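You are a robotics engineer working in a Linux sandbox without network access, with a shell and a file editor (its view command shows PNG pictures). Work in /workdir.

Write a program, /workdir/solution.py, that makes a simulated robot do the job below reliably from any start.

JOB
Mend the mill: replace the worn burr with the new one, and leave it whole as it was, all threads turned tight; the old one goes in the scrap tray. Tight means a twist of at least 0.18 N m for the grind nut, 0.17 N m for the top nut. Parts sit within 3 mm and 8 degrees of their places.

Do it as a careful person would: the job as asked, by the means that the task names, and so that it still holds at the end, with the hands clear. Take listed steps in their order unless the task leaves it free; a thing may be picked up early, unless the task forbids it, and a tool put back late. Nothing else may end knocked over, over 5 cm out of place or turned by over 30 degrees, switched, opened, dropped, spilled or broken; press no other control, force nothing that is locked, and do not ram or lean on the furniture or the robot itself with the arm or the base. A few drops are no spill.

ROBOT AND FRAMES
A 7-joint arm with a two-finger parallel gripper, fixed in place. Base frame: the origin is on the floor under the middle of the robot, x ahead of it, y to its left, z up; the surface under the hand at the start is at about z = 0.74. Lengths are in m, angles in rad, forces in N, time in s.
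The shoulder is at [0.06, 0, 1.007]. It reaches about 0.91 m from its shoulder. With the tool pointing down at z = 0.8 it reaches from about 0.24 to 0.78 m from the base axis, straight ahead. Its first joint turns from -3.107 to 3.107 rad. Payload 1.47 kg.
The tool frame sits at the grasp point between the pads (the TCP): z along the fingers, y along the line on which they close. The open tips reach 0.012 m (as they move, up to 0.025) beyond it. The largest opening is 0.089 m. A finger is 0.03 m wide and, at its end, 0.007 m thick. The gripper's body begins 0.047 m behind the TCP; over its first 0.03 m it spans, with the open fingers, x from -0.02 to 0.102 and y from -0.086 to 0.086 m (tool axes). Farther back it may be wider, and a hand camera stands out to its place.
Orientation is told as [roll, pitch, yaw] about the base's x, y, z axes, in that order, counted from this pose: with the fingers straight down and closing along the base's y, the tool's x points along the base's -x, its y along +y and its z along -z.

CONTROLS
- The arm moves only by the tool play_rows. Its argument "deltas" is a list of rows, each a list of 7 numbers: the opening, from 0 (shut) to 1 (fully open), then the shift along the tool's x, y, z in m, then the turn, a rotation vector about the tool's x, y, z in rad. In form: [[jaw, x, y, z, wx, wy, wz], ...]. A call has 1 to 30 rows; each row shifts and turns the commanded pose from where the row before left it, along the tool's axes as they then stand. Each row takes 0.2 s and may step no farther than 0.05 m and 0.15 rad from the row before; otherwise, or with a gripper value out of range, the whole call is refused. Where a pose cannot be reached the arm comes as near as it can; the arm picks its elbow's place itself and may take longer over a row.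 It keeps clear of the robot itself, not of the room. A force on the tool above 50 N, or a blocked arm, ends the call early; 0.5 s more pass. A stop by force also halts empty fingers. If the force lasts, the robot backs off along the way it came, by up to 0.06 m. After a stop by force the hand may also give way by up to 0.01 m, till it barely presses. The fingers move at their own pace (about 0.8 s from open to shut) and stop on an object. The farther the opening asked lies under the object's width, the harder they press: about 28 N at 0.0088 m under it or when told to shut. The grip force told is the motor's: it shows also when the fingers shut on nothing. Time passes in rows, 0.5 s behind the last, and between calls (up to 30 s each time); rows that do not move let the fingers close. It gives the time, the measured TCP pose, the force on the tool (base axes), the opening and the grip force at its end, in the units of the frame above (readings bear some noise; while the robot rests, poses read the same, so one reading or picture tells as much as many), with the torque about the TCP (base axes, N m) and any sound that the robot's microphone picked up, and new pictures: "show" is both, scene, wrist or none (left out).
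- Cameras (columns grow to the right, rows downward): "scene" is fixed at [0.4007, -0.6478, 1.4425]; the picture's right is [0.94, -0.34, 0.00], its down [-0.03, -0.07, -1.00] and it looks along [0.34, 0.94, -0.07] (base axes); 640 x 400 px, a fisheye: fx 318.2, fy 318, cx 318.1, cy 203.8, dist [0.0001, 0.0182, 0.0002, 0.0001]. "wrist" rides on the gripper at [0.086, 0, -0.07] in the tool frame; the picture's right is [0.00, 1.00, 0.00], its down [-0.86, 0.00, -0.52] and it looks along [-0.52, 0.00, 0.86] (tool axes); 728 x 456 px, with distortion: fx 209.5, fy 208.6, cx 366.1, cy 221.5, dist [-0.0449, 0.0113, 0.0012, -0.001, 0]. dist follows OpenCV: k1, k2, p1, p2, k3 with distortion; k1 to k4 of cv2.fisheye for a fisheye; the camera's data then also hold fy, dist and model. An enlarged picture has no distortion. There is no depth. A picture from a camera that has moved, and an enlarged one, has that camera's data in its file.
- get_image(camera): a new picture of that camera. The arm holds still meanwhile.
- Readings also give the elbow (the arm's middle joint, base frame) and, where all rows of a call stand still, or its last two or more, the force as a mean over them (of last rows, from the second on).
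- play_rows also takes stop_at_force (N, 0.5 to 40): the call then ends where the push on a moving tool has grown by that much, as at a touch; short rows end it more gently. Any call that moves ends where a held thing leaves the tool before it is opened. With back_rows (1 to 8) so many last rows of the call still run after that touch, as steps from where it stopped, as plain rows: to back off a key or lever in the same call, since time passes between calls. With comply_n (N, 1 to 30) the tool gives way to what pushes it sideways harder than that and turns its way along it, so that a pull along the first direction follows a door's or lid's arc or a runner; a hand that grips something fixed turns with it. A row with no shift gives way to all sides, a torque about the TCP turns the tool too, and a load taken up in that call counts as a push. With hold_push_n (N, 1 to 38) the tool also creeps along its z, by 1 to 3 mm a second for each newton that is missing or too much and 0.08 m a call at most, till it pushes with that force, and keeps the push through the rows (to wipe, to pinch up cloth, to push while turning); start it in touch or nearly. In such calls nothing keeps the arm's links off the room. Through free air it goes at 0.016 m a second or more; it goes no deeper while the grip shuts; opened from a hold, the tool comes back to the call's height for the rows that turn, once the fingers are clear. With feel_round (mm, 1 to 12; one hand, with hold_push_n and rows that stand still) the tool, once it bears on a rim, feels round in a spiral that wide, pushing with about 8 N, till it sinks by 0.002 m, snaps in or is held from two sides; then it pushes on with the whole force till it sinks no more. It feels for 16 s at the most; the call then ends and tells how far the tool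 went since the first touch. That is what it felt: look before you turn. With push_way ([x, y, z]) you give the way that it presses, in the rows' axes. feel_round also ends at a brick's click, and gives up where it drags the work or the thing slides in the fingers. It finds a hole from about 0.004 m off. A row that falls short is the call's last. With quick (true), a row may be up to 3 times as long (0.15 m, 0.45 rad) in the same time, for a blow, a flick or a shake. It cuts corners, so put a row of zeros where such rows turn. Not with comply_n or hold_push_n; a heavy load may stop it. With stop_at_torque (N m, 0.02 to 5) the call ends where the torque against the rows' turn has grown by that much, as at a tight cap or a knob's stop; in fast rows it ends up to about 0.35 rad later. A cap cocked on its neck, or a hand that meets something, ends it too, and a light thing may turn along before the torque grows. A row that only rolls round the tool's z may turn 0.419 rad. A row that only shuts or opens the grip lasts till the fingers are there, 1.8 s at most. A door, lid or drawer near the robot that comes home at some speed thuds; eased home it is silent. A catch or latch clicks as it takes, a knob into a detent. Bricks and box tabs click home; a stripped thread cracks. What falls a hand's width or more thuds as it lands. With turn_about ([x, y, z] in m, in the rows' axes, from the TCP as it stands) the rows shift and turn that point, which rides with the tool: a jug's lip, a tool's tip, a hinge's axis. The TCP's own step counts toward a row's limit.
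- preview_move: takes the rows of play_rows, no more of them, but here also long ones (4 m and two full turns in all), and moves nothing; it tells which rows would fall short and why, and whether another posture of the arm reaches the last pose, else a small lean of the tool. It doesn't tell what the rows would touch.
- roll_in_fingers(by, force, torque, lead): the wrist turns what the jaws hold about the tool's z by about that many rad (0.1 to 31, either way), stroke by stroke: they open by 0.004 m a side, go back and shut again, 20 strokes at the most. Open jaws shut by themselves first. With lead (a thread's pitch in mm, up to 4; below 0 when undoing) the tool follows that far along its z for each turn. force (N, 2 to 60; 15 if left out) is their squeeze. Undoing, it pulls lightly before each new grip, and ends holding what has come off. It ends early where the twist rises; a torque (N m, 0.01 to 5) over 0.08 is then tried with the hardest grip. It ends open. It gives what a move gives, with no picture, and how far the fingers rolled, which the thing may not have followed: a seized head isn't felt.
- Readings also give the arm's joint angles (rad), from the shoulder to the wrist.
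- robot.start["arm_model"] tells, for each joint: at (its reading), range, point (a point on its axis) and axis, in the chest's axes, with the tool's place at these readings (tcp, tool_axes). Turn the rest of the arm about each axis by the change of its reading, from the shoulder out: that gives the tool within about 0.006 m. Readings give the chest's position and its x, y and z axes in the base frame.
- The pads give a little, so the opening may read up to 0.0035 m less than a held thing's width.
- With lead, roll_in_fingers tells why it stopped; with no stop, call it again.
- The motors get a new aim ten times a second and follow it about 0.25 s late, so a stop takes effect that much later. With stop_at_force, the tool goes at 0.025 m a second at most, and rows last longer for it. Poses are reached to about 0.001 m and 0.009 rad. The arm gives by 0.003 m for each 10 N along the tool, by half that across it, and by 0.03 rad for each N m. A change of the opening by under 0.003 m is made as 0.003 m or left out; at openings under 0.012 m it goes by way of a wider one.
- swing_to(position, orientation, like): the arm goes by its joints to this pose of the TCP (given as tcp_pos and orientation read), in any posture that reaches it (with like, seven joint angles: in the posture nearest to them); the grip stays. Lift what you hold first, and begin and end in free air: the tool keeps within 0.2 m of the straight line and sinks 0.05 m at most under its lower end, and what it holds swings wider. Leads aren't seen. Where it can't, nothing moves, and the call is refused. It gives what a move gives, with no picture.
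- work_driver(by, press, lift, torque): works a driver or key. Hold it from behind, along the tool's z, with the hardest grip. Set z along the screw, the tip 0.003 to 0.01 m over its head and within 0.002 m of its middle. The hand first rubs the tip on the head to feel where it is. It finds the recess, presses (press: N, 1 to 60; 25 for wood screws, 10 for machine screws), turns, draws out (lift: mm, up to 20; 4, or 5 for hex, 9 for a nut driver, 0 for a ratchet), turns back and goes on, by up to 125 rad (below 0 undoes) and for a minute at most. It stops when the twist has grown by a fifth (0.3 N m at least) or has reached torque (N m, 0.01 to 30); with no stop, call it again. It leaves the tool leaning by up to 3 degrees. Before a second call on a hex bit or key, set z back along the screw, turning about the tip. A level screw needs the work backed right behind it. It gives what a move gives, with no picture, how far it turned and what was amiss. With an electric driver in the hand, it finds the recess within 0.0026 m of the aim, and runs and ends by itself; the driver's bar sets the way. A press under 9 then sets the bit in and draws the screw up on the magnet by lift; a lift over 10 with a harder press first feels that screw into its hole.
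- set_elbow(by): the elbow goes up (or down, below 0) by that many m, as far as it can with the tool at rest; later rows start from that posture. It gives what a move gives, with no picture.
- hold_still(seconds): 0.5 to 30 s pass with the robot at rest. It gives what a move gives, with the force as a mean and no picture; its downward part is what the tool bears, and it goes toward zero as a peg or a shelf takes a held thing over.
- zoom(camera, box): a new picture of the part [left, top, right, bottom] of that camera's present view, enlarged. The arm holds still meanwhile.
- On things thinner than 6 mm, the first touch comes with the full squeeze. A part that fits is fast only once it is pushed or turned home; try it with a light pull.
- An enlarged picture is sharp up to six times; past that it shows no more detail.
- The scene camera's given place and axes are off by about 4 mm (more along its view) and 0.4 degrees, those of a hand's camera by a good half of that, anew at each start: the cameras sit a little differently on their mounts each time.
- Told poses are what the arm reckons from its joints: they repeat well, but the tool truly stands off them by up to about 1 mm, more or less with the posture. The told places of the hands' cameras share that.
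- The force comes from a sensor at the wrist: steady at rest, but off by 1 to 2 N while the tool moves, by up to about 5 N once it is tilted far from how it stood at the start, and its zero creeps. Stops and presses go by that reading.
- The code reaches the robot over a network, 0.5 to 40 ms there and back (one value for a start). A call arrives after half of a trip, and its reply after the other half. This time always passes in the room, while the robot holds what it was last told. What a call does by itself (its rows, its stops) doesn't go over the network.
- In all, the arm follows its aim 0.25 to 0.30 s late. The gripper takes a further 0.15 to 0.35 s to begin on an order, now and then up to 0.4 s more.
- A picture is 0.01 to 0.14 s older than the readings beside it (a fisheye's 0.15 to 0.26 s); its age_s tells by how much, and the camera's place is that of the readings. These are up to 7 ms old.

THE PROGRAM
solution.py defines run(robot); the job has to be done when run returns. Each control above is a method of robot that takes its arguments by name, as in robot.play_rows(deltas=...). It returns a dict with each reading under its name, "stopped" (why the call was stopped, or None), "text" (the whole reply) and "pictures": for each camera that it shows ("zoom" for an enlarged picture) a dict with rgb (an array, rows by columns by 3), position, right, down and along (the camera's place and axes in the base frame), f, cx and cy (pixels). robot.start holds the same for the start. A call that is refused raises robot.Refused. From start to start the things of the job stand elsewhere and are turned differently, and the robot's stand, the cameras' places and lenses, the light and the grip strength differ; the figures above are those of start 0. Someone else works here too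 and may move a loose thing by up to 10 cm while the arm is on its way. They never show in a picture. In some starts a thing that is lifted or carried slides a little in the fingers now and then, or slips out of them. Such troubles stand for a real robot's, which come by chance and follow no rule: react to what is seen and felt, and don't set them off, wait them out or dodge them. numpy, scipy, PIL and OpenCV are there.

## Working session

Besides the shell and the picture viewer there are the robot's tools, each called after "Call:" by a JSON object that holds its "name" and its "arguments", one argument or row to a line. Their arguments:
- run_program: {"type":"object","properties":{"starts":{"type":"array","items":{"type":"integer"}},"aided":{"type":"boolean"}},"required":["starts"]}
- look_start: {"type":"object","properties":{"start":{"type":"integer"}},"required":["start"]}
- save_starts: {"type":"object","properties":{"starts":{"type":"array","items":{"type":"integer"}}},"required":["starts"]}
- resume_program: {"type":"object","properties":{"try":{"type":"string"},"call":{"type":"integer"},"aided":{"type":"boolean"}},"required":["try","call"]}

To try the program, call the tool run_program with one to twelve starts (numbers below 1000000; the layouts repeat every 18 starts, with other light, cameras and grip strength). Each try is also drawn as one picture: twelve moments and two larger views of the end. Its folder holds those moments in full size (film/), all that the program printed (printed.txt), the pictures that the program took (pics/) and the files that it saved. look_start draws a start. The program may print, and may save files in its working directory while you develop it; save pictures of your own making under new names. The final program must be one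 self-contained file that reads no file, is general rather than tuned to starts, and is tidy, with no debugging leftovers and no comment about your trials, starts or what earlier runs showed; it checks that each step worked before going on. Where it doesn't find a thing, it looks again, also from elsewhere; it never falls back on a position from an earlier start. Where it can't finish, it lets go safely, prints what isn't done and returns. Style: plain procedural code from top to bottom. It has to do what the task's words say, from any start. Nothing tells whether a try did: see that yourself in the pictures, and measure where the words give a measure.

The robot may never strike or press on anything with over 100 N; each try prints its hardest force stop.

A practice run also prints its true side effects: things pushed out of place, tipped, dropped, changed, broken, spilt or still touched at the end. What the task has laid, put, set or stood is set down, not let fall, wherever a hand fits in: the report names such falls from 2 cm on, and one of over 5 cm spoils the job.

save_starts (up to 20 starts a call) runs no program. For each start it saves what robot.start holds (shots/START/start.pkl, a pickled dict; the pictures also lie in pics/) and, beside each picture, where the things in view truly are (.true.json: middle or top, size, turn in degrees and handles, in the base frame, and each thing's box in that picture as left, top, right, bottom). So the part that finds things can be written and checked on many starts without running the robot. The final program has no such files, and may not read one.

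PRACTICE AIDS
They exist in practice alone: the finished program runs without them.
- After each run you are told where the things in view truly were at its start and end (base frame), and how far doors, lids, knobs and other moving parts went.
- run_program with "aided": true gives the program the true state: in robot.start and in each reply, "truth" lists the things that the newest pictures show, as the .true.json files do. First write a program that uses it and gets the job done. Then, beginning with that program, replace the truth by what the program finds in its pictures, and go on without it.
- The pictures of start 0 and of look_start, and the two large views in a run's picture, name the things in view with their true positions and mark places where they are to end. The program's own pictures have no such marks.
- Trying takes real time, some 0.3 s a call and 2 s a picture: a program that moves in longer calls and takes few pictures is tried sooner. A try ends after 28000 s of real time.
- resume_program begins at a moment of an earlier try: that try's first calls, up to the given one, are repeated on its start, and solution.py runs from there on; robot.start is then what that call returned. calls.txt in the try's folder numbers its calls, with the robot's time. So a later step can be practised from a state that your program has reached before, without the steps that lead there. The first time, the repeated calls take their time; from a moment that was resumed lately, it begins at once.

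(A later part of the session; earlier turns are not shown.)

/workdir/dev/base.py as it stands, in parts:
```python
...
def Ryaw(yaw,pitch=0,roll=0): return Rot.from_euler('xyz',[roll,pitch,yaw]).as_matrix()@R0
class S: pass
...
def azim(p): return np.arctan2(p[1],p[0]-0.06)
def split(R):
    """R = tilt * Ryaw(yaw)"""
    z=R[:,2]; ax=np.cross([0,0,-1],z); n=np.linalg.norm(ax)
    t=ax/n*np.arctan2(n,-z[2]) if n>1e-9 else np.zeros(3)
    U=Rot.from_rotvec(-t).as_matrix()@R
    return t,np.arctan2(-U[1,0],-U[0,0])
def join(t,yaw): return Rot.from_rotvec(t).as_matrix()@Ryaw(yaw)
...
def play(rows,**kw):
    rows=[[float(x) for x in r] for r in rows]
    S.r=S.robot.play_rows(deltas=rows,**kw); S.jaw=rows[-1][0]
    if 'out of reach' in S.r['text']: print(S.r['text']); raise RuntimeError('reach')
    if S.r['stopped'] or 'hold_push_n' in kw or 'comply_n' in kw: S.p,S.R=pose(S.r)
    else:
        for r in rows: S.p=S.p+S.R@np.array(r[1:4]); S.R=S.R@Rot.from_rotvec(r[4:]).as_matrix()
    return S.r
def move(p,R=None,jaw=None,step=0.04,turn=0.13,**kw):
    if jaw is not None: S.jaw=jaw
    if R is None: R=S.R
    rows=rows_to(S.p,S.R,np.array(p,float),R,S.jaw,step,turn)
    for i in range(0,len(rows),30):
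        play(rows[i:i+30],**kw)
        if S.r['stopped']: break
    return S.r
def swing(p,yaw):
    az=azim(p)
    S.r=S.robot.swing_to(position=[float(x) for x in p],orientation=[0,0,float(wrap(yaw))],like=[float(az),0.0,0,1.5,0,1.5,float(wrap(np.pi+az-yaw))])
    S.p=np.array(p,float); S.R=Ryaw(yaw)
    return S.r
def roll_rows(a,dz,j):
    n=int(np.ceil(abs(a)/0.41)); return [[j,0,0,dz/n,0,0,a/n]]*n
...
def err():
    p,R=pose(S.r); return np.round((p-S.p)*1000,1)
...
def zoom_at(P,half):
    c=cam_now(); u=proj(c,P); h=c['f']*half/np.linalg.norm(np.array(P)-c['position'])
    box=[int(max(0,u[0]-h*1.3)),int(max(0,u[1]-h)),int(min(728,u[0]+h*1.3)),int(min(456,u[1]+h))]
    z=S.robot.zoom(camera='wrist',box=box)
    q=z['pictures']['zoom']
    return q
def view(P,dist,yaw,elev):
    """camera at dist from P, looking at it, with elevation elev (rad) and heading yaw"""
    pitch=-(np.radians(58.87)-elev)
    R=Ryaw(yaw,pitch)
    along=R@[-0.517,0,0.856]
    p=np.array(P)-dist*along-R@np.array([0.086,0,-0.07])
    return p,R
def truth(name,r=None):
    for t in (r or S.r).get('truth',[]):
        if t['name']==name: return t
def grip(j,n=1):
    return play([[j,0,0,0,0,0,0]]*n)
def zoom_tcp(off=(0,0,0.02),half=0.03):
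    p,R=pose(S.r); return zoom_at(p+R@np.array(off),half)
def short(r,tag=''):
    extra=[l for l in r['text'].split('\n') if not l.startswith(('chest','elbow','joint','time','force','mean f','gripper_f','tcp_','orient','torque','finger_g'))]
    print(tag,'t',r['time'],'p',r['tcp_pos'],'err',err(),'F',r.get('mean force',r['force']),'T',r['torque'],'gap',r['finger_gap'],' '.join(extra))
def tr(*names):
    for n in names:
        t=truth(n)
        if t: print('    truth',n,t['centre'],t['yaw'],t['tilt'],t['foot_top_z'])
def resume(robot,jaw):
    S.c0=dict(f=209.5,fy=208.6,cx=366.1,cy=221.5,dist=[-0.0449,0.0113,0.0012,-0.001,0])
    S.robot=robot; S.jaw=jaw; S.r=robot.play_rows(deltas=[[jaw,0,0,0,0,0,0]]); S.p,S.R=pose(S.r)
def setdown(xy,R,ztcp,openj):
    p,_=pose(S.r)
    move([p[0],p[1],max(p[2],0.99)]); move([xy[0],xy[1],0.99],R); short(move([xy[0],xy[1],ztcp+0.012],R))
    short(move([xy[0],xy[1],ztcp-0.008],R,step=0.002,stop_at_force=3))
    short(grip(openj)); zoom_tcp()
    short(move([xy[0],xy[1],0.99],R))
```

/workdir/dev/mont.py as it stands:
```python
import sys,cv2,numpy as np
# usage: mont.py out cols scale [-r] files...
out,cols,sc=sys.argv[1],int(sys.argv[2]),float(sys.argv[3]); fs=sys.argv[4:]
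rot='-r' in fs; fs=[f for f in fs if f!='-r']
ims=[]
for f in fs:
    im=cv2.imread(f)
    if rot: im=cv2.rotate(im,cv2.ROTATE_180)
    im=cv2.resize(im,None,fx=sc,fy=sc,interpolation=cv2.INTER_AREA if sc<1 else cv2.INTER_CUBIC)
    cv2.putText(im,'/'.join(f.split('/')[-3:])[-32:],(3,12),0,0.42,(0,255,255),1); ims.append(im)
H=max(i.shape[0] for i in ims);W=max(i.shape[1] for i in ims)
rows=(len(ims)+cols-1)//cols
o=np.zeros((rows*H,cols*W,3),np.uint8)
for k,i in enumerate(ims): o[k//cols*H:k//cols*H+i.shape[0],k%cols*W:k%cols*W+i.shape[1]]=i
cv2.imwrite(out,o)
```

View /tmp/b.png

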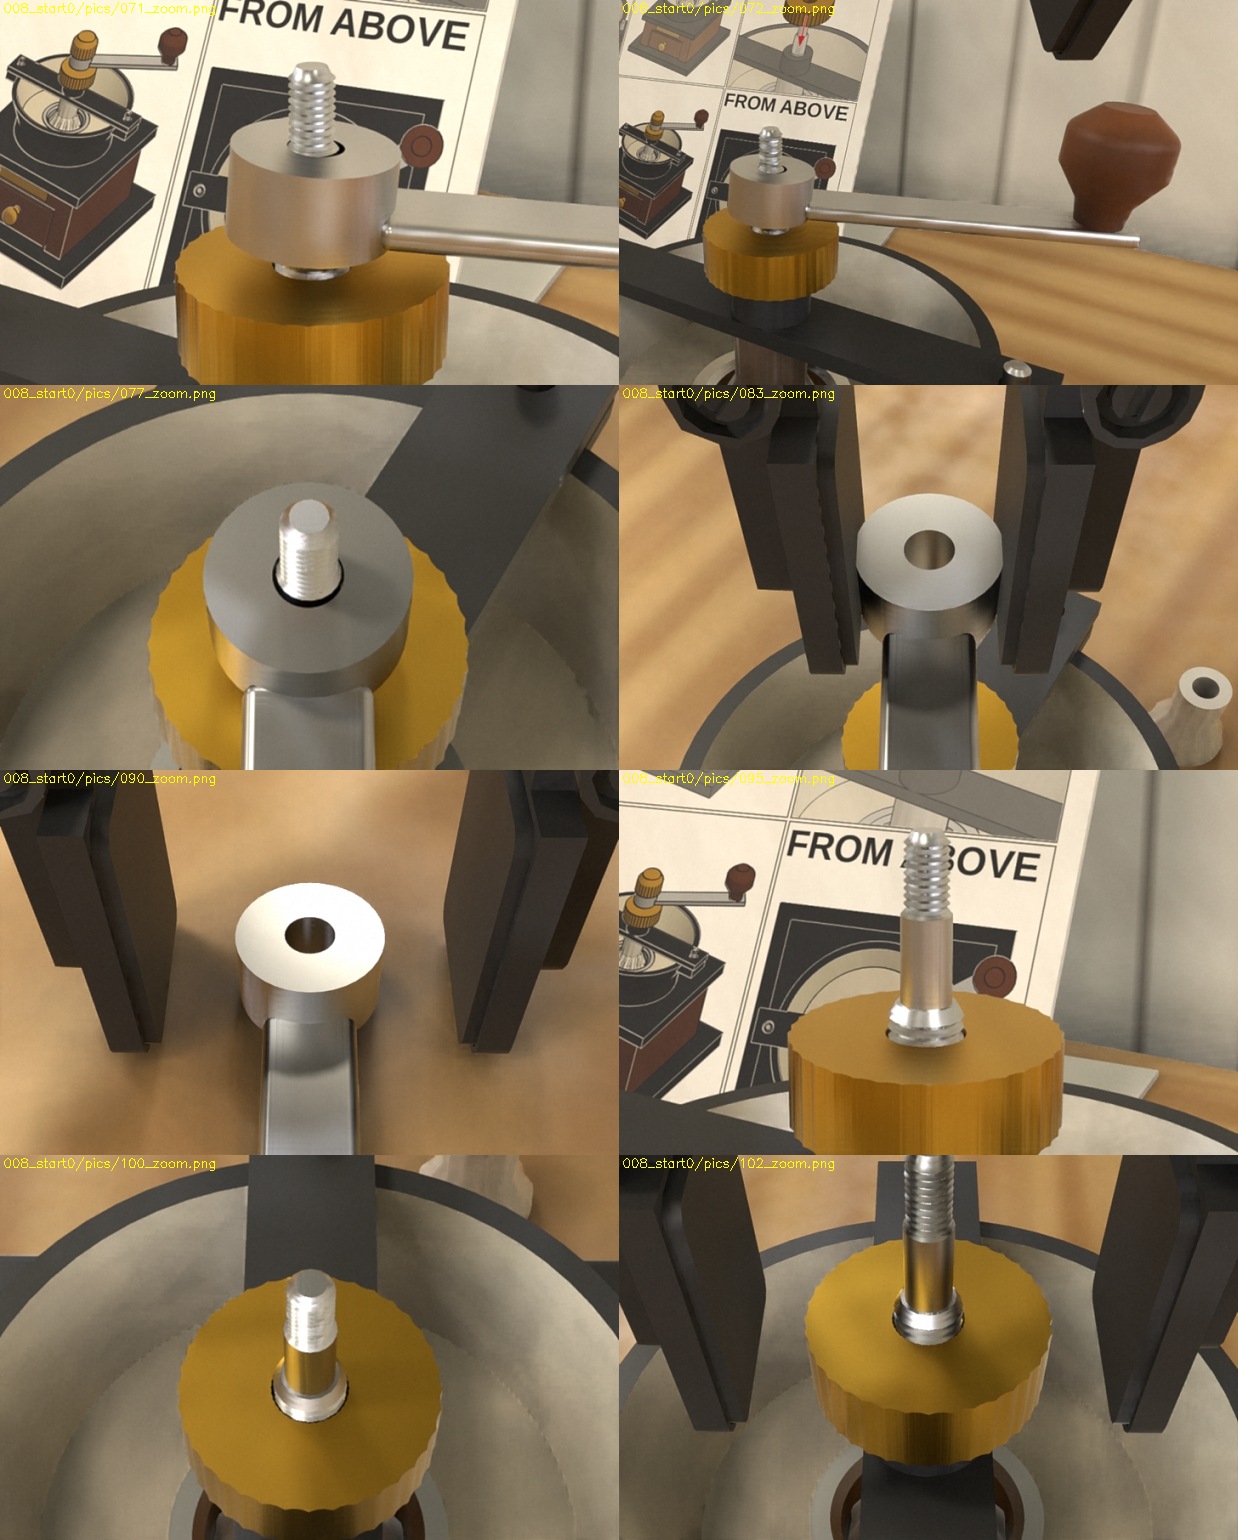

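```bash
cd /workdir; grep -o 't [0-9.]* \[[^]]*\] p \[[^]]*\]' runs/006_start0/printed.txt | sed -n 9,30p
```

```text
t 13.9 [0.05, -0.33, 0.13] p [0.635 -0.17 0.938]
t 17.3 [-0.4, -2.8, -0.7] p [0.6349 -0.1699 0.9387]
t 18.4 [-0.21, -0.97, -0.71] p [0.6355 -0.1687 0.9401]
t 21.8 [-0.6, 0.3, -0.3] p [0.635 -0.1701 0.9389]
t 23.1 [0.22, -0.64, 0.2] p [0.6351 -0.1702 0.9394]
t 26.5 [-0.7, -2.8, -1.8] p [0.6351 -0.17 0.9403]
t 27.6 [-0.29, -0.93, -0.55] p [0.6353 -0.169 0.9409]
t 31.0 [-0.3, -0.1, 0.2] p [0.6349 -0.17 0.9408]
t 32.1 [0.2, -0.5, 0.13] p [0.635 -0.17 0.9407]
t 35.5 [-1.2, -2.7, -0.5] p [0.6352 -0.1701 0.9414]
t 36.6 [-0.43, -0.94, -0.67] p [0.6356 -0.1688 0.9426]
t 40.0 [-0.1, -0.1, -0.1] p [0.6351 -0.1698 0.9422]
t 41.1 [0.1, -0.61, 0.07] p [0.6352 -0.17 0.9424]
t 44.5 [-0.8, -2.4, -1.6] p [0.6352 -0.1703 0.943]
t 45.6 [-0.46, -0.9, -0.51] p [0.6357 -0.1689 0.9443]
t 49.0 [0.2, 0.3, 0.3] p [0.635 -0.1694 0.9438]
t 50.3 [0.26, -0.6, 0.24] p [0.6351 -0.1699 0.9441]
t 53.7 [-1.6, -2.1, 0.3] p [0.6352 -0.1701 0.9448]
t 54.8 [-0.66, -0.71, 0.0] p [0.6355 -0.1691 0.9453]
t 58.4 [-0.1, 0.4, 0.3] p [0.6351 -0.1696 0.9457]
t 59.7 [0.06, -0.22, 0.23] p [0.6351 -0.17 0.9448]
t 63.1 [-1.7, -2.3, 0.1] p [0.6353 -0.17 0.9458]
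```

```bash
cd /workdir; cat dev/base.py > solution.py; cat >> solution.py <<'E'
def run(robot):
    resume(robot,0)
    M=np.array([0.635,-0.17,0.0]); Y=Ryaw(np.pi/2)
    for i in range(16):
        play([[0,0,0,0.001 if i==0 else 0.003,0,0,0],[0.53,0,0,0,0,0,0]]+roll_rows(4.1,0,0.53)); e0=err()
        play([[0,0,0,0,0,0,0]]+roll_rows(-4.1,-4.1/6.283*0.0015,0)+[[0,0,0,0,0,0,0]]*2); e1=err(); f1=S.r['mean force']
        play([[0,0,0,-0.003,0,0,0]]+[[0,0,0,0,0,0,0]]*3)
        print(i,e0,e1,f1,'pull',err(),S.r['mean force'],S.r['torque'],S.r['tcp_pos'][2],S.r['stopped'])
        if S.r['mean force'][2]>-2: break
    zoom_tcp(); S.r=robot.get_image(camera='wrist'); tr('grind nut')
    short(move([0.635,-0.17,0.96],step=0.005,show='wrist')); tr('grind nut'); zoom_tcp()
    move(M+[0,0,0.99],Y)
    setdown([0.47,-0.19],Y,0.74+0.025,0.6)
    p,R=view(M+[0,0,0.90],0.17,0.5,np.radians(15)); move(p+[0,0,0.1],R,jaw=1); move(p,R); zoom_at(M+[0,0,0.895],0.03)
    move(p+[0,0,0.1],R)
    move(M+[0,0,0.99],Y,jaw=0.45); swing(M+[0,0,0.99],np.pi/2);zoom_at(M+[0,0,0.89],0.025)
    short(move(M+[0,0,0.890],Y,step=0.01)); short(grip(0)); zoom_tcp()
    short(move(M+[0,0,0.96],Y,step=0.005,show='wrist')); tr('bearing bridge'); zoom_tcp()
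    setdown([0.47,-0.05],Y,0.74+0.025,0.5)
    p,R=view(M+[0,0,0.88],0.17,0.5,np.radians(25)); move(p+[0,0,0.1],R,jaw=1); move(p,R); zoom_at(M+[0,0,0.88],0.045)
    move(p+[0,0,0.1],R)
    move(M+[0,0,0.99],Y,jaw=0.42); swing(M+[0,0,0.99],np.pi/2)
    short(move(M+[0,0,0.880],Y,step=0.01)); short(grip(0)); zoom_tcp()
    short(move(M+[0,0,0.99],Y,step=0.005,show='wrist')); tr('worn burr'); zoom_tcp()
    setdown([0.665,-0.43],Y,0.744+0.049,0.42)
    p,R=view(M+[0,0,0.85],0.19,0.5,np.radians(45)); move(p+[0,0,0.1],R,jaw=1); move(p,R); zoom_at(M+[0,0,0.86],0.05)
    move(p+[0,0,0.1],R)
E
```

```text
(no output)
```

Call:
{"name": "resume_program", "arguments": {
  "try": "008_start0",
  "call": 83,
  "aided": true
}}

```text
start 0: the program crashed; ended at 223 s after 30 calls; force stops 0; side effects: mill wheel is still touched; picture: runs/009_start0/film.png
truly, at the start (base frame, m): new burr middle [0.682, -0.027, 0.757], turned -99.0 degrees; bearing bridge middle [0.635, -0.17, 0.874], turned -90.0 degrees; mill crank middle [0.66, -0.206, 0.917], turned -55.0 degrees; grind nut middle [0.635, -0.17, 0.889], turned -90.0 degrees; top nut middle [0.635, -0.17, 0.92], turned -90.0 degrees; worn burr middle [0.635, -0.17, 0.848], turned -90.0 degrees; mill scrap top [0.665, -0.43, 0.744], turned -90.0 degrees; hand coffee mill middle [0.635, -0.17, 0.831], turned -90.0 degrees
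truly, at the end (base frame, m): new burr middle [0.682, -0.027, 0.757], turned -99.0 degrees; bearing bridge middle [0.635, -0.17, 0.874], turned -90.0 degrees; mill crank middle [0.492, -0.398, 0.758], turned -60.0 degrees; grind nut middle [0.635, -0.17, 0.901], turned 100.0 degrees; top nut middle [0.47, -0.271, 0.749], turned 86.0 degrees; worn burr middle [0.635, -0.17, 0.848], turned -90.0 degrees; mill scrap top [0.665, -0.43, 0.744], turned -90.0 degrees; hand coffee mill middle [0.635, -0.17, 0.831], turned -90.0 degrees; coffee mill drawer middle [0.624, -0.17, 0.77], slid to 0.0 (shut 0.0, open 0.06); scrap tray middle [0.665, -0.43, 0.752], turned -90.0 degrees; leaflet middle [0.895, 0.12, 0.873], turned -85.0 degrees
truly, parts that move: coffee mill drawer slides from 0 (shut) to 60 (open) mm: 0 at the start, 0 to 0 on the way, 0 at the end
0 [0.2 0.  1.7] [-0.3  0.2  1.5] [-0.46, 0.15, 0.11] pull [-0.3  0.2 -1.4] [1.92, -0.35, -5.49] [0.03, -0.15, -0.02] 0.9114 None
1 [-0.1  0.3  1.1] [ 0.  -0.1  1.3] [0.05, -0.06, -0.03] pull [ 0.  -0.1 -1.7] [2.17, -0.35, -5.53] [-0.07, -0.04, 0.03] 0.9121 None
2 [-0.4 -0.4  1.4] [-0.2  0.2  1.5] [-0.03, 0.18, 0.16] pull [-0.2  0.2 -1.5] [1.65, -0.03, -5.99] [-0.05, -0.04, 0.02] 0.9132 None
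3 [-0.3  0.3  1.1] [ 0.  -0.1  1.5] [0.19, -0.19, 0.13] pull [ 0.  -0.1 -1.5] [2.02, -0.44, -5.61] [-0.04, -0.07, 0.03] 0.9142 None
4 [-0.1 -0.3  1. ] [-0.2  0.5  1.4] [-0.34, 0.69, 0.18] pull [-0.2  0.5 -1.6] [1.61, 0.17, -6.34] [-0.07, -0.06, 0.03] 0.9151 None
5 [0.3 0.2 1.5] [ 0.  -0.3  1.3] [0.42, -0.11, 0.21] pull [ 0.  -0.3 -1.7] [1.69, -0.16, -6.11] [-0.08, -0.05, 0.03] 0.916 None
6 [0.1 0.4 1.3] [0.  0.2 1.1] [0.13, 0.36, 0.12] pull [ 0.   0.2 -1.8] [1.74, 0.15, -6.3] [-0.09, -0.03, 0.0] 0.9169 None
7 [-0.2 -0.6  1.6] [-0.1  0.2  1.7] [0.13, -0.07, 0.31] pull [-0.1  0.2 -1.3] [1.76, -0.2, -6.15] [-0.06, -0.03, 0.03] 0.9183 None
8 [0.5 0.6 1.5] [-0.1  0.3  0.9] [-0.29, 0.35, 0.13] pull [-0.4  0.1  0.6] [0.01, 0.35, -0.9] [-0.04, 0.02, -0.01] 0.9212 None
    truth grind nut [0.635, -0.17, 0.901] 100.0 0 [0.895, 0.907]
Traceback (most recent call last):
  File "solution.py", line 115, in run
    short(move([0.635,-0.17,0.96],step=0.005,show='wrist')); tr('grind nut'); zoom_tcp()
          ~~~~^^^^^^^^^^^^^^^^^^^^^^^^^^^^^^^^^^^^^^^^^^^^
  File "solution.py", line 42, in move
    rows=rows_to(S.p,S.R,np.array(p,float),R,S.jaw,step,turn)
  File "solution.py", line 23, in rows_to
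    q7=S.r['joint angles'][6]+wrap(azim(p1)-azim(p0))
       ~~~^^^^^^^^^^^^^^^^
KeyError: 'joint angles'
```

```bash
cd /workdir; tail -3 runs/009_start0/calls.txt; python3 - <<'E'
s=open('solution.py').read()
a=s.index('    for i in range(16):'); b=s.index("    short(move([0.635,-0.17,0.96]")
s=s[:a]+s[b:]
open('solution.py','w').write(s)
E
```

```text
111 223.1 s play_rows
112 223.1 s zoom
113 223.2 s get_image
```

Call:
{"name": "resume_program", "arguments": {
  "try": "009_start0",
  "call": 111,
  "aided": true
}}

```text
start 0: the program crashed; ended at 293 s after 43 calls; force stops 0; side effects: mill burr worn is still touched; picture: runs/010_start0/film.png
truly, at the start (base frame, m): new burr middle [0.682, -0.027, 0.757], turned -99.0 degrees; bearing bridge middle [0.635, -0.17, 0.874], turned -90.0 degrees; mill crank middle [0.66, -0.206, 0.917], turned -55.0 degrees; grind nut middle [0.635, -0.17, 0.889], turned -90.0 degrees; top nut middle [0.635, -0.17, 0.92], turned -90.0 degrees; worn burr middle [0.635, -0.17, 0.848], turned -90.0 degrees; mill scrap top [0.665, -0.43, 0.744], turned -90.0 degrees; hand coffee mill middle [0.635, -0.17, 0.831], turned -90.0 degrees
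truly, at the end (base frame, m): new burr middle [0.682, -0.027, 0.757], turned -99.0 degrees; bearing bridge middle [0.47, -0.05, 0.749], turned -90.0 degrees; mill crank middle [0.492, -0.398, 0.758], turned -60.0 degrees; grind nut middle [0.47, -0.191, 0.746], turned -88.0 degrees; top nut middle [0.47, -0.271, 0.749], turned 86.0 degrees; worn burr middle [0.653, -0.341, 0.958], turned -90.0 degrees; mill scrap top [0.665, -0.43, 0.744], turned -90.0 degrees; scrap tray middle [0.665, -0.43, 0.752], turned -90.0 degrees; hand coffee mill middle [0.635, -0.17, 0.831], turned -90.0 degrees; coffee mill drawer middle [0.624, -0.17, 0.77], slid to 0.0 (shut 0.0, open 0.06)
truly, parts that move: coffee mill drawer slides from 0 (shut) to 60 (open) mm: 0 at the start, 0 to 0 on the way, 0 at the end
 [0.635, -0.17, 0.944] -90.0 0 [0.935, 0.953]
 t 265.2 p [0.4702, -0.05, 0.7778] err [0.2 0.  0.8] F [-0.3, 0.1, -0.8] T [-0.03, -0.01, 0.0] gap 0.022 
 t 267.4 p [0.4702, -0.05, 0.7654] err [0. 0. 0.] F [-0.3, 0.3, 0.5] T [-0.03, 0.02, 0.01] gap 0.022 stopped in row 9: the force on the tool changed by as much as was asked; the commanded pose now lies on the row's line, as far along as the tool got
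 t 268.6 p [0.4702, -0.0501, 0.7654] err [ 0.  -0.1  0. ] F [-0.06, 0.33, 0.23] T [-0.06, -0.01, 0.0] gap 0.0448 
 t 270.5 p [0.4702, -0.0505, 0.9906] err [ 0.2 -0.5  0.6] F [-0.3, 0.2, 0.2] T [-0.03, -0.04, 0.0] gap 0.0448 
 t 283.3 p [0.6346, -0.1704, 0.8801] err [-0.4 -0.4  0.1] F [-0.1, 0.2, 0.3] T [-0.03, 0.0, 0.01] gap 0.0376 
 t 284.4 p [0.6347, -0.1704, 0.8802] err [-0.3 -0.4  0.2] F [-0.07, 0.2, 0.4] T [-0.04, -0.02, 0.01] gap 0.0209 
 t 289.6 p [0.6353, -0.1702, 0.9905] err [ 0.3 -0.2  0.5] F [0.0, -0.1, -0.5] T [0.01, -0.01, 0.01] gap 0.0209 
    truth worn burr [0.635, -0.17, 0.958] -90.0 0 [0.941, 0.975]
time: 292.7
tcp_pos: [0.6529, -0.3416, 0.9908]
orientation: [-0.005, 0.005, 1.574]
force: [-0.2, -0.1, -0.2]
torque: [0.0, -0.03, 0.01]
finger_gap: 0.0209
gripper_force: 28.9
joint angles: [-0.503, 1.03, -0.087, 0.405, 0.073, 1.702, 1.03]
elbow: [0.3011, -0.1381, 1.1131]
out of reach, approached as far as the arm can: row 5 (row 5: the arm is stretched; short by 0.014 m and 0.0 rad)
joints allow a turn about the tool's z of: [2.094, -4.189]
chest position: [0.0002, 0.0001, 1.0072]
chest axes: [[1.0, 0.0, 0.0], [0.0, 1.0, 0.0], [0.0, 0.0, 1.0]]
Traceback (most recent call last):
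  File "solution.py", line 122, in run
    setdown([0.665,-0.43],Y,0.744+0.049,0.42)
    ~~~~~~~^^^^^^^^^^^^^^^^^^^^^^^^^^^^^^^^^^
  File "solution.py", line 101, in setdown
    move([p[0],p[1],max(p[2],0.99)]); move([xy[0],xy[1],0.99],R); short(move([xy[0],xy[1],ztcp+0.012],R))
                                      ~~~~^^^^^^^^^^^^^^^^^^^^^^
  File "solution.py", line 44, in move
    play(rows[i:i+30],**kw)
    ~~~~^^^^^^^^^^^^^^^^^^^
  File "solution.py", line 34, in play
    if 'out of reach' in S.r['text']: print(S.r['text']); raise RuntimeError('reach')
                                                          ^^^^^^^^^^^^^^^^^^^^^^^^^^^
RuntimeError: reach
```

```bash
cd /workdir; P=runs/010_start0/pics; ls $P | grep zoom.png | tr '\n' ' '; head -12 runs/010_start0/printed.txt | cut -c1-150;  python3 dev/mont.py /tmp/b.png 2 0.8 -r $(ls $P/*zoom.png | tail -10 | sed -n '1p;3p;4p;6p;7p;8p;9p;10p'); tail -3 runs/010_start0/calls.txt
```

```text
146_zoom.png 154_zoom.png 158_zoom.png 163_zoom.png 166_zoom.png 168_zoom.png 175_zoom.png 180_zoom.png 186_zoom.png 189_zoom.png  t 226.0 p [0.6351, -0.1696, 0.9604] err [0.1 0.4 0.4] F [-0.2, 0.2, -1.0] T [-0.04, -0.03, -0.01] gap 0.036 
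    truth grind nut [0.635, -0.169, 0.94] 100.0 0 [0.934, 0.946]
 t 236.2 p [0.4694, -0.1905, 0.7786] err [-0.6 -0.5  1.6] F [0.0, 0.3, -0.5] T [-0.05, 0.0, 0.0] gap 0.036 
 t 238.5 p [0.4698, -0.1907, 0.7664] err [0. 0. 0.] F [-0.4, 0.3, 0.4] T [-0.01, -0.02, 0.0] gap 0.036 stopped in row 9: the force on the tool changed
 t 239.7 p [0.4699, -0.1907, 0.7664] err [0.1 0.  0. ] F [-0.17, 0.2, 0.34] T [-0.03, -0.01, 0.0] gap 0.0533 
 t 241.5 p [0.4686, -0.1897, 0.9899] err [-1.4  0.3 -0.1] F [-0.2, 0.2, -0.3] T [-0.04, -0.02, -0.01] gap 0.0533 
 t 254.4 p [0.6355, -0.1707, 0.891] err [ 0.5 -0.7  1. ] F [-0.2, 0.1, 0.1] T [-0.02, -0.04, 0.01] gap 0.04 
 t 255.7 p [0.6351, -0.1703, 0.8902] err [ 0.1 -0.3  0.2] F [-0.36, 0.54, 0.41] T [0.09, -0.07, 0.01] gap 0.022 
 t 259.3 p [0.6353, -0.17, 0.9609] err [0.3 0.  0.9] F [-0.1, 0.3, -1.1] T [-0.05, -0.01, -0.01] gap 0.022 
    truth bearing bridge [0.635, -0.17, 0.944] -90.0 0 [0.935, 0.953]
 t 265.2 p [0.4702, -0.05, 0.7778] err [0.2 0.  0.8] F [-0.3, 0.1, -0.8] T [-0.03, -0.01, 0.0] gap 0.022 
 t 267.4 p [0.4702, -0.05, 0.7654] err [0. 0. 0.] F [-0.3, 0.3, 0.5] T [-0.03, 0.02, 0.01] gap 0.022 stopped in row 9: the force on the tool changed b
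152 289.6 s zoom
153 290.4 s play_rows
154 292.7 s play_rows
```

View /tmp/b.png

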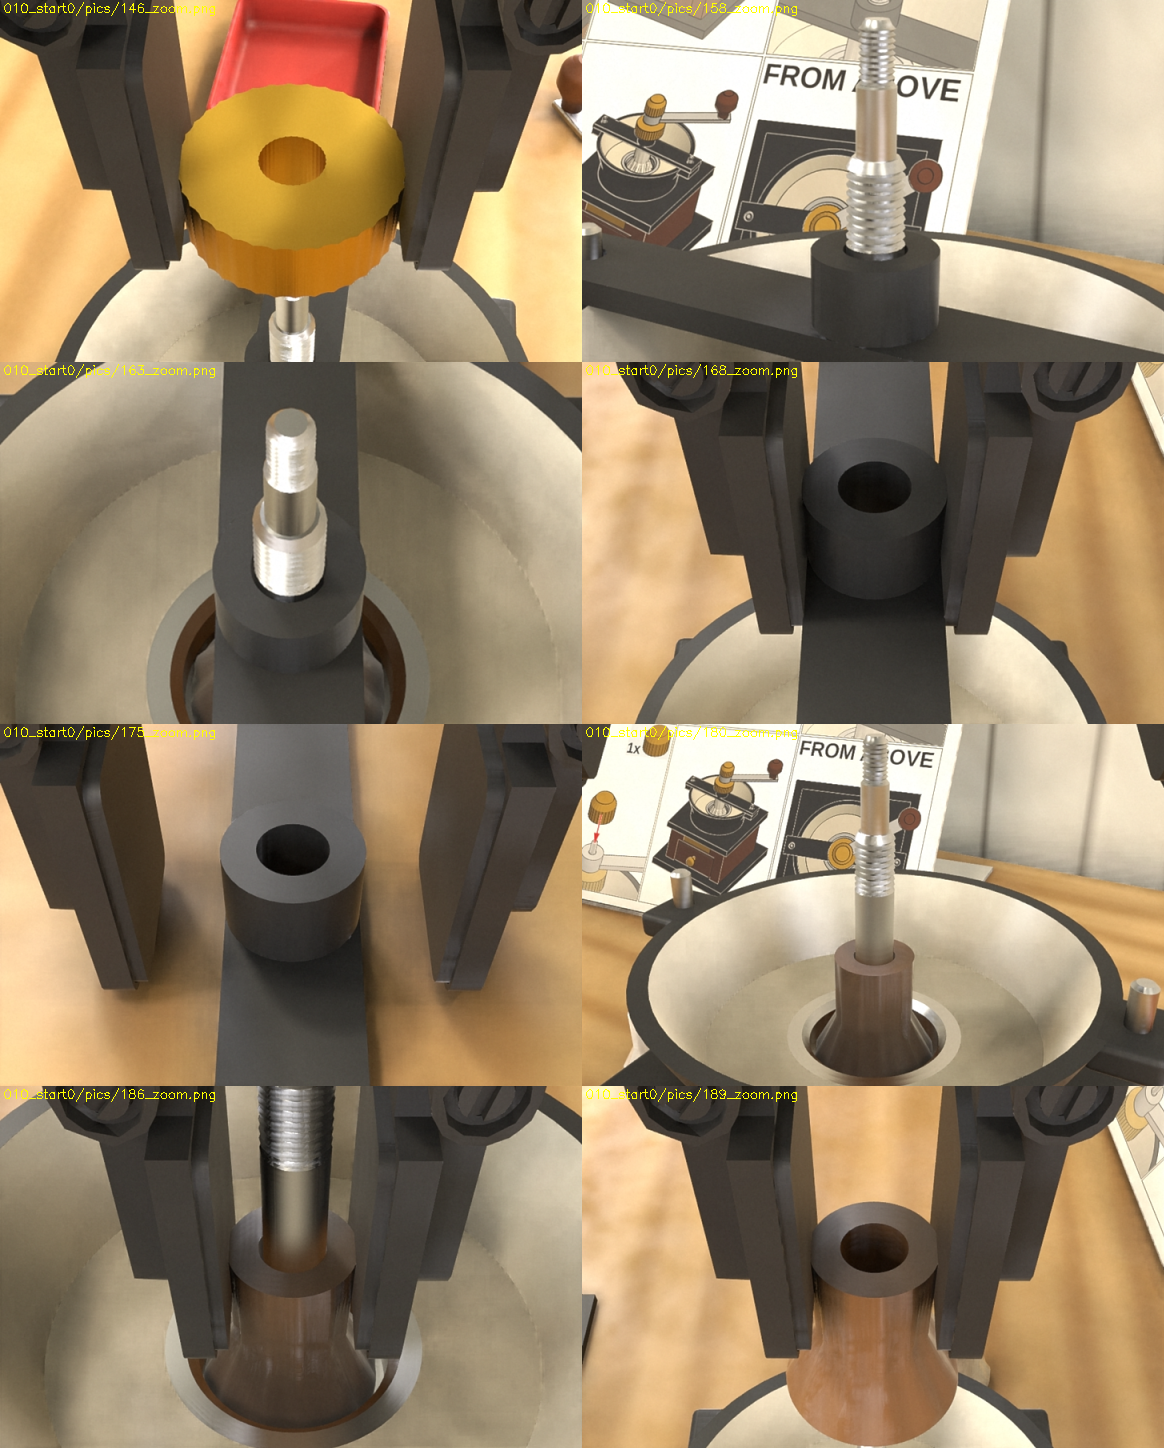

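```bash
cd /workdir; cat >> dev/base.py <<'E'
def lean(p,lim=0.625):
    r=np.hypot(p[0]-0.06,p[1]); az=azim(p)
    for a in np.arange(0,0.8,0.01):
        if np.hypot(r-0.247*np.sin(a)-0.076*np.cos(a),p[2]-1.007+0.247*np.cos(a)-0.076*np.sin(a))<lim: break
    return a*np.array([np.sin(az),-np.cos(az),0])
def fetch(xy,R,z,j):
    move([S.p[0],S.p[1],0.99]); move([xy[0],xy[1],0.99],R,jaw=j); move([xy[0],xy[1],z+0.03],R); move([xy[0],xy[1],z],R,step=0.01); short(grip(0),'grip')
    move([xy[0],xy[1],0.99],R)
E
cat dev/base.py > solution.py; cat >> solution.py <<'E'
def run(robot):
    resume(robot,0)
    M=np.array([0.635,-0.17,0.0]); Y=Ryaw(np.pi/2)
    swing(M+[0,0,0.99],np.pi/2)
    T=np.array([0.665,-0.43,0.793]); H=T+[0,0,0.06]
    Mid=np.array([0.65,-0.30,0.98]); move(Mid,join(lean(Mid),np.pi/2))
    R=join(lean(H),np.pi/2); print(lean(H)); short(move(H,R)); short(move(T+[0,0,0.015],R)); short(move(T-[0,0,0.008],R,step=0.002,stop_at_force=3)); grip(0.42); move(H,R,show='wrist'); tr('worn burr')
    move(Mid,join(lean(Mid),np.pi/2)); move(M+[0,0,0.99],Y)
    p,R=view(M+[0,0,0.85],0.19,0.5,np.radians(45)); move(p+[0,0,0.05],R,jaw=1); move(p,R); zoom_at(M+[0,0,0.86],0.05); move(p+[0,0,0.05],R)
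    fetch([0.682,-0.027],Y,0.789,0.45); zoom_tcp()
    move(M+[0,0,0.99],Y); swing(M+[0,0,0.985],np.pi/2)
    short(move(M+[0,0,0.872],Y,step=0.005,stop_at_force=3,show='wrist'),'burr'); tr('new burr'); short(grip(0.42)); 
    short(move(M+[0,0,0.99],Y,show='wrist')); tr('new burr')
    fetch([0.47,-0.05],Y,0.766,0.45)
    move(M+[0,0,0.97],Y); swing(M+[0,0,0.96],np.pi/2)
    short(move(M+[0,0,0.882],Y,step=0.005,stop_at_force=3,show='wrist'),'bridge'); tr('bearing bridge'); short(grip(0.42)); 
    short(move(M+[0,0,0.99],Y,show='wrist')); tr('bearing bridge')
    fetch([0.47,-0.191],Y,0.7655,0.6)
    move(M+[0,0,0.97],Y); swing(M+[0,0,0.96],-2.1*-1+np.pi+azim(M))
    short(move(M+[0,0,0.90],step=0.005,stop_at_force=3,show='wrist'),'nut'); tr('grind nut')
E
```

```text
(no output)
```

Call:
{"name": "resume_program", "arguments": {
  "try": "010_start0",
  "call": 153,
  "aided": true
}}

```text
start 0: the program ran to its end; ended at 364 s after 46 calls; force stops 0; side effects: mill wheel is still touched; picture: runs/011_start0/film.png
truly, at the start (base frame, m): new burr middle [0.682, -0.027, 0.757], turned -99.0 degrees; bearing bridge middle [0.635, -0.17, 0.874], turned -90.0 degrees; mill crank middle [0.66, -0.206, 0.917], turned -55.0 degrees; grind nut middle [0.635, -0.17, 0.889], turned -90.0 degrees; top nut middle [0.635, -0.17, 0.92], turned -90.0 degrees; worn burr middle [0.635, -0.17, 0.848], turned -90.0 degrees; mill scrap top [0.665, -0.43, 0.744], turned -90.0 degrees; hand coffee mill middle [0.635, -0.17, 0.831], turned -90.0 degrees
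truly, at the end (base frame, m): new burr middle [0.634, -0.148, 0.852], turned 175.0 degrees; bearing bridge middle [0.635, -0.17, 0.877], turned -90.0 degrees; mill crank middle [0.492, -0.398, 0.758], turned -60.0 degrees; grind nut middle [0.635, -0.171, 0.904], turned 106.0 degrees; top nut middle [0.47, -0.271, 0.749], turned 86.0 degrees; worn burr middle [0.671, -0.432, 0.761], turned -77.0 degrees; mill scrap top [0.665, -0.43, 0.744], turned -90.0 degrees; hand coffee mill middle [0.635, -0.17, 0.831], turned -90.0 degrees; coffee mill drawer middle [0.624, -0.17, 0.77], slid to 0.0 (shut 0.0, open 0.06); scrap tray middle [0.665, -0.43, 0.752], turned -90.0 degrees; leaflet middle [0.895, 0.12, 0.873], turned -85.0 degrees
truly, parts that move: coffee mill drawer slides from 0 (shut) to 60 (open) mm: 0 at the start, 0 to 0 on the way, 0 at the end
[-0.11586499 -0.16301934  0.        ]
 t 296.0 p [0.6658, -0.4294, 0.8539] err [0.8 0.6 0.9] F [0.0, 0.3, -0.1] T [-0.05, 0.0, 0.0] gap 0.0209 
 t 297.8 p [0.6652, -0.4297, 0.8093] err [0.2 0.3 1.3] F [0.0, 0.0, -0.3] T [-0.01, 0.01, 0.01] gap 0.0209 
 t 300.1 p [0.6655, -0.4299, 0.7953] err [0. 0. 0.] F [0.0, 0.2, 0.4] T [-0.05, -0.01, 0.0] gap 0.0209 stopped in row 9: the force on the tool changed by as much as was asked; the commanded pose now lies on the row's line, as far along as the tool got
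    truth worn burr [0.671, -0.432, 0.761] -77.0 0 [0.744, 0.778]
grip t 319.5 p [0.6865, -0.031, 0.796] err [ 4.5 -4.   7. ] F [-2.06, -1.1, 12.57] T [-1.05, 0.05, -0.19] gap 0.0209 
burr t 325.8 p [0.6355, -0.17, 0.9782] err [0. 0. 0.] F [-0.3, 0.3, 0.6] T [-0.04, 0.0, 0.01] gap 0.0209 stopped in row 4: the force on the tool changed by as much as was asked; the commanded pose now lies on the row's line, as far along as the tool got
    truth new burr [0.635, -0.165, 0.939] -99.0 2 [0.922, 0.957]
 t 326.9 p [0.6355, -0.17, 0.9782] err [0. 0. 0.] F [-0.12, 0.26, 0.26] T [-0.05, -0.02, 0.01] gap 0.0376 
 t 327.7 p [0.6345, -0.1703, 0.9903] err [-0.5 -0.3  0.3] F [0.1, 0.1, -0.1] T [-0.03, 0.01, 0.01] gap 0.0376 
    truth new burr [0.634, -0.148, 0.852] 174.0 90 [0.828, 0.876]
grip t 335.0 p [0.4688, -0.0511, 0.7676] err [-1.2 -1.1  1.6] F [0.06, 0.24, 0.41] T [0.12, -0.03, 0.04] gap 0.022 
bridge t 343.8 p [0.6352, -0.17, 0.8966] err [0. 0. 0.] F [-0.3, -0.3, 0.6] T [-0.03, 0.01, 0.02] gap 0.022 stopped in row 15: the force on the tool changed by as much as was asked; the commanded pose now lies on the row's line, as far along as the tool got
    truth bearing bridge [0.635, -0.169, 0.878] -90.0 0 [0.869, 0.887]
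 t 345.1 p [0.6353, -0.1697, 0.8966] err [0.1 0.3 0. ] F [-0.09, 0.02, 0.35] T [-0.03, -0.02, 0.01] gap 0.0376 
 t 346.3 p [0.6347, -0.169, 0.9894] err [-0.3  1.  -0.6] F [-0.2, 0.3, -0.2] T [-0.04, -0.03, 0.01] gap 0.0376 
    truth bearing bridge [0.635, -0.17, 0.877] -90.0 4 [0.865, 0.89]
grip t 354.0 p [0.4695, -0.1921, 0.7651] err [-0.5 -1.1 -0.4] F [0.18, 0.24, 0.33] T [-0.03, 0.0, 0.01] gap 0.036 
nut t 364.4 p [0.6351, -0.1695, 0.923] err [0. 0. 0.] F [-0.9, 1.0, 0.2] T [-0.01, 0.01, 0.01] gap 0.036 stopped in row 9: the force on the tool changed by as much as was asked; the commanded pose now lies on the row's line, as far along as the tool got
    truth grind nut [0.635, -0.171, 0.904] 106.0 0 [0.898, 0.91]
```

```bash
cd /workdir; sed -n 164,172p runs/011_start0/calls.txt; python3 - <<'E'
s=open('solution.py').read()
a=s.index("    swing(M+[0,0,0.99],np.pi/2)\n    T="); b=s.index("    fetch([0.682")
s=s[:a]+"    S.jaw=0.5; move(M+[0,0,0.99],Y); swing(M+[0,0,0.99],np.pi/2)\n"+s[b:]
s=s.replace("fetch([0.682,-0.027],Y,","fetch([0.682,-0.027],Ryaw(-np.pi/2-0.3),")
s=s.replace("-2.1*-1+np.pi+azim(M))","2.1+np.pi+azim(M))")
s+='''    S.p[:2]=M[:2]; S.R=Ryaw(2.1+np.pi+azim(M))
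    for i in range(14):
        r=play([[0,0,0,0,0,0,0],[0,0,0,0.0015 if i==0 else 0,0,0,0]]+roll_rows(4.1,4.1/6.283*0.0015,0)+[[0,0,0,0,0,0,0]]*2,stop_at_torque=0.12,show='wrist'); short(r,f'turn{i}'); tr('grind nut')
        if r['stopped']: break
        play([[0.53,0,0,0,0,0,0]]+roll_rows(-4.1,0,0.53))
'''
open('solution.py','w').write(s)
E
```

```text
164 309.8 s play_rows
165 310.7 s play_rows
166 310.8 s zoom
167 311.9 s play_rows
168 312.6 s play_rows
169 315.1 s play_rows
170 316.8 s play_rows
171 318.2 s play_rows
172 319.5 s play_rows
```

Call:
{"name": "resume_program", "arguments": {
  "try": "011_start0",
  "call": 168,
  "aided": true
}}

```text
start 0: the program ran to its end; ended at 451 s after 54 calls; force stops 0; side effects: mill wheel is still touched; picture: runs/012_start0/film.png
truly, at the start (base frame, m): new burr middle [0.682, -0.027, 0.757], turned -99.0 degrees; bearing bridge middle [0.635, -0.17, 0.874], turned -90.0 degrees; mill crank middle [0.66, -0.206, 0.917], turned -55.0 degrees; grind nut middle [0.635, -0.17, 0.889], turned -90.0 degrees; top nut middle [0.635, -0.17, 0.92], turned -90.0 degrees; worn burr middle [0.635, -0.17, 0.848], turned -90.0 degrees; mill scrap top [0.665, -0.43, 0.744], turned -90.0 degrees; hand coffee mill middle [0.635, -0.17, 0.831], turned -90.0 degrees
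truly, at the end (base frame, m): new burr middle [0.635, -0.17, 0.848], turned 99.0 degrees; bearing bridge middle [0.635, -0.169, 0.874], turned -90.0 degrees; mill crank middle [0.492, -0.398, 0.758], turned -60.0 degrees; grind nut middle [0.635, -0.17, 0.889], turned 85.0 degrees; top nut middle [0.47, -0.271, 0.749], turned 86.0 degrees; worn burr middle [0.671, -0.432, 0.761], turned -77.0 degrees; mill scrap top [0.665, -0.43, 0.744], turned -90.0 degrees; hand coffee mill middle [0.635, -0.17, 0.831], turned -90.0 degrees; coffee mill drawer middle [0.624, -0.17, 0.77], slid to 0.0 (shut 0.0, open 0.06); scrap tray middle [0.665, -0.43, 0.752], turned -90.0 degrees; leaflet middle [0.895, 0.12, 0.873], turned -85.0 degrees
truly, parts that move: coffee mill drawer slides from 0 (shut) to 60 (open) mm: 0 at the start, 0 to 0 on the way, 0 at the end
702, 0.9899] err [ 0.  -0.2 -0.1] F [-0.1, 0.3, -0.1] T [-0.04, -0.01, 0.01] gap 0.0376 
    truth bearing bridge [0.635, -0.169, 0.874] -90.0 0 [0.865, 0.883]
grip t 370.6 p [0.4694, -0.1912, 0.766] err [-0.6 -0.2  0.5] F [0.02, 0.16, 0.34] T [-0.02, 0.02, 0.01] gap 0.036 
nut t 381.2 p [0.6349, -0.1696, 0.9178] err [0. 0. 0.] F [-0.5, 0.4, 0.7] T [-0.02, 0.03, 0.01] gap 0.036 stopped in row 10: the force on the tool changed by as much as was asked; the commanded pose now lies on the row's line, as far along as the tool got
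    truth grind nut [0.635, -0.17, 0.898] 106.0 0 [0.892, 0.904]
turn0 t 384.6 p [0.6347, -0.1702, 0.9169] err [-0.3 -0.2  1.6] F [-0.11, 0.27, 2.93] T [-0.04, 0.03, 0.04] gap 0.036 
    truth grind nut [0.635, -0.17, 0.897] -129.0 0 [0.891, 0.903]
turn1 t 392.1 p [0.6349, -0.1701, 0.9144] err [-0.1 -0.1  0.1] F [-0.26, 0.32, 0.4] T [-0.03, 0.0, 0.0] gap 0.0356 
    truth grind nut [0.635, -0.17, 0.896] -4.0 0 [0.89, 0.902]
turn2 t 400.0 p [0.6351, -0.1698, 0.9135] err [0.1 0.2 0.1] F [0.06, 0.09, 0.3] T [0.01, 0.05, -0.02] gap 0.0353 
    truth grind nut [0.635, -0.17, 0.895] 121.0 0 [0.889, 0.901]
turn3 t 406.9 p [0.6351, -0.1701, 0.9129] err [ 0.1 -0.1  0.5] F [-0.08, 0.46, 0.54] T [0.0, -0.02, -0.01] gap 0.0347 
    truth grind nut [0.635, -0.17, 0.894] -114.0 0 [0.888, 0.9]
turn4 t 414.8 p [0.6348, -0.1701, 0.9111] err [-0.2 -0.1 -0.3] F [0.1, 0.31, 0.3] T [0.11, 0.07, -0.01] gap 0.0356 
    truth grind nut [0.635, -0.17, 0.893] 11.0 0 [0.887, 0.899]
turn5 t 422.1 p [0.6351, -0.1701, 0.9106] err [ 0.1 -0.1  0.2] F [-0.1, 0.31, 0.22] T [-0.05, 0.01, -0.01] gap 0.036 
    truth grind nut [0.635, -0.17, 0.892] 136.0 0 [0.886, 0.898]
turn6 t 430.0 p [0.6354, -0.1696, 0.9089] err [ 0.4  0.4 -0.5] F [0.77, 1.4, 0.57] T [-0.07, -0.19, -0.01] gap 0.036 
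    truth grind nut [0.635, -0.17, 0.891] -99.0 0 [0.885, 0.897]
turn7 t 437.5 p [0.6349, -0.1702, 0.9082] err [-0.1 -0.2 -0.3] F [-0.21, 0.37, 0.66] T [0.02, 0.18, 0.0] gap 0.0356 
    truth grind nut [0.635, -0.17, 0.89] 26.0 0 [0.884, 0.896]
turn8 t 445.1 p [0.6348, -0.1704, 0.9073] err [-0.2 -0.4 -0.2] F [-0.3, 0.59, 0.52] T [-0.1, -0.2, -0.01] gap 0.0347 
    truth grind nut [0.635, -0.17, 0.889] 152.0 0 [0.883, 0.895]
turn9 t 450.6 p [0.6346, -0.1705, 0.9071] err [0. 0. 0.] F [-0.9, 0.4, 1.2] T [0.09, 0.22, -0.3] gap 0.0347 stopped in row 7: the torque grew by the amount asked; the commanded pose is now the measured one
    truth grind nut [0.635, -0.17, 0.889] 85.0 0 [0.883, 0.895]
```

```bash
cd /workdir; tail -3 runs/012_start0/calls.txt; head -9 runs/012_start0/printed.txt | cut -c1-170; cat dev/base.py > solution.py; cat >> solution.py <<'E'
def run(robot):
    resume(robot,0.53)
    grip(0)
    play(roll_rows(0.6,0,0))
    for i in range(30):
        r=play([[0,0,0,0,0,0,0.06]],show='wrist' if i%1==0 else 'none'); t=truth('grind nut'); m=truth('hand coffee mill')
        print(i,round(split(S.R)[1],3),r['orientation'][2],r['torque'],r['force'],t['yaw'],m and m['yaw'],[l for l in r['text'].split('\n') if 'heard' in l])
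        if abs(r['torque'][2])>0.75: break
E
```

```text
220 445.1 s play_rows
221 448.2 s play_rows
222 450.6 s play_rows
grip t 328.5 p [0.682, -0.0273, 0.7895] err [ 0.  -0.3  0.5] F [-0.01, 0.28, 0.25] T [-0.05, 0.0, 0.01] gap 0.0209 
burr t 341.4 p [0.6352, -0.1698, 0.8803] err [0. 0. 0.] F [-0.5, 0.5, 0.8] T [-0.05, -0.04, 0.01] gap 0.0209 stopped in row 23: the force on the tool changed by as much a
    truth new burr [0.635, -0.17, 0.848] 99.0 0 [0.831, 0.865]
 t 342.6 p [0.6352, -0.1699, 0.8803] err [ 0.  -0.1  0. ] F [-0.22, 0.34, 0.45] T [-0.03, -0.03, 0.01] gap 0.0376 
 t 344.5 p [0.6349, -0.1699, 0.9893] err [-0.1  0.1 -0.7] F [-0.3, 0.2, 0.2] T [-0.04, -0.04, 0.01] gap 0.0376 
    truth new burr [0.635, -0.17, 0.848] 99.0 0 [0.831, 0.865]
grip t 351.8 p [0.469, -0.0509, 0.7659] err [-1.  -0.9 -0.1] F [0.13, 0.26, 0.52] T [-0.13, 0.03, 0.01] gap 0.022 
bridge t 360.5 p [0.6351, -0.1701, 0.8932] err [0. 0. 0.] F [0.1, -1.0, -1.4] T [-0.05, 0.0, 0.01] gap 0.022 stopped in row 15: the force on the tool changed by as much a
    truth bearing bridge [0.635, -0.169, 0.876] -90.0 0 [0.867, 0.885]
```

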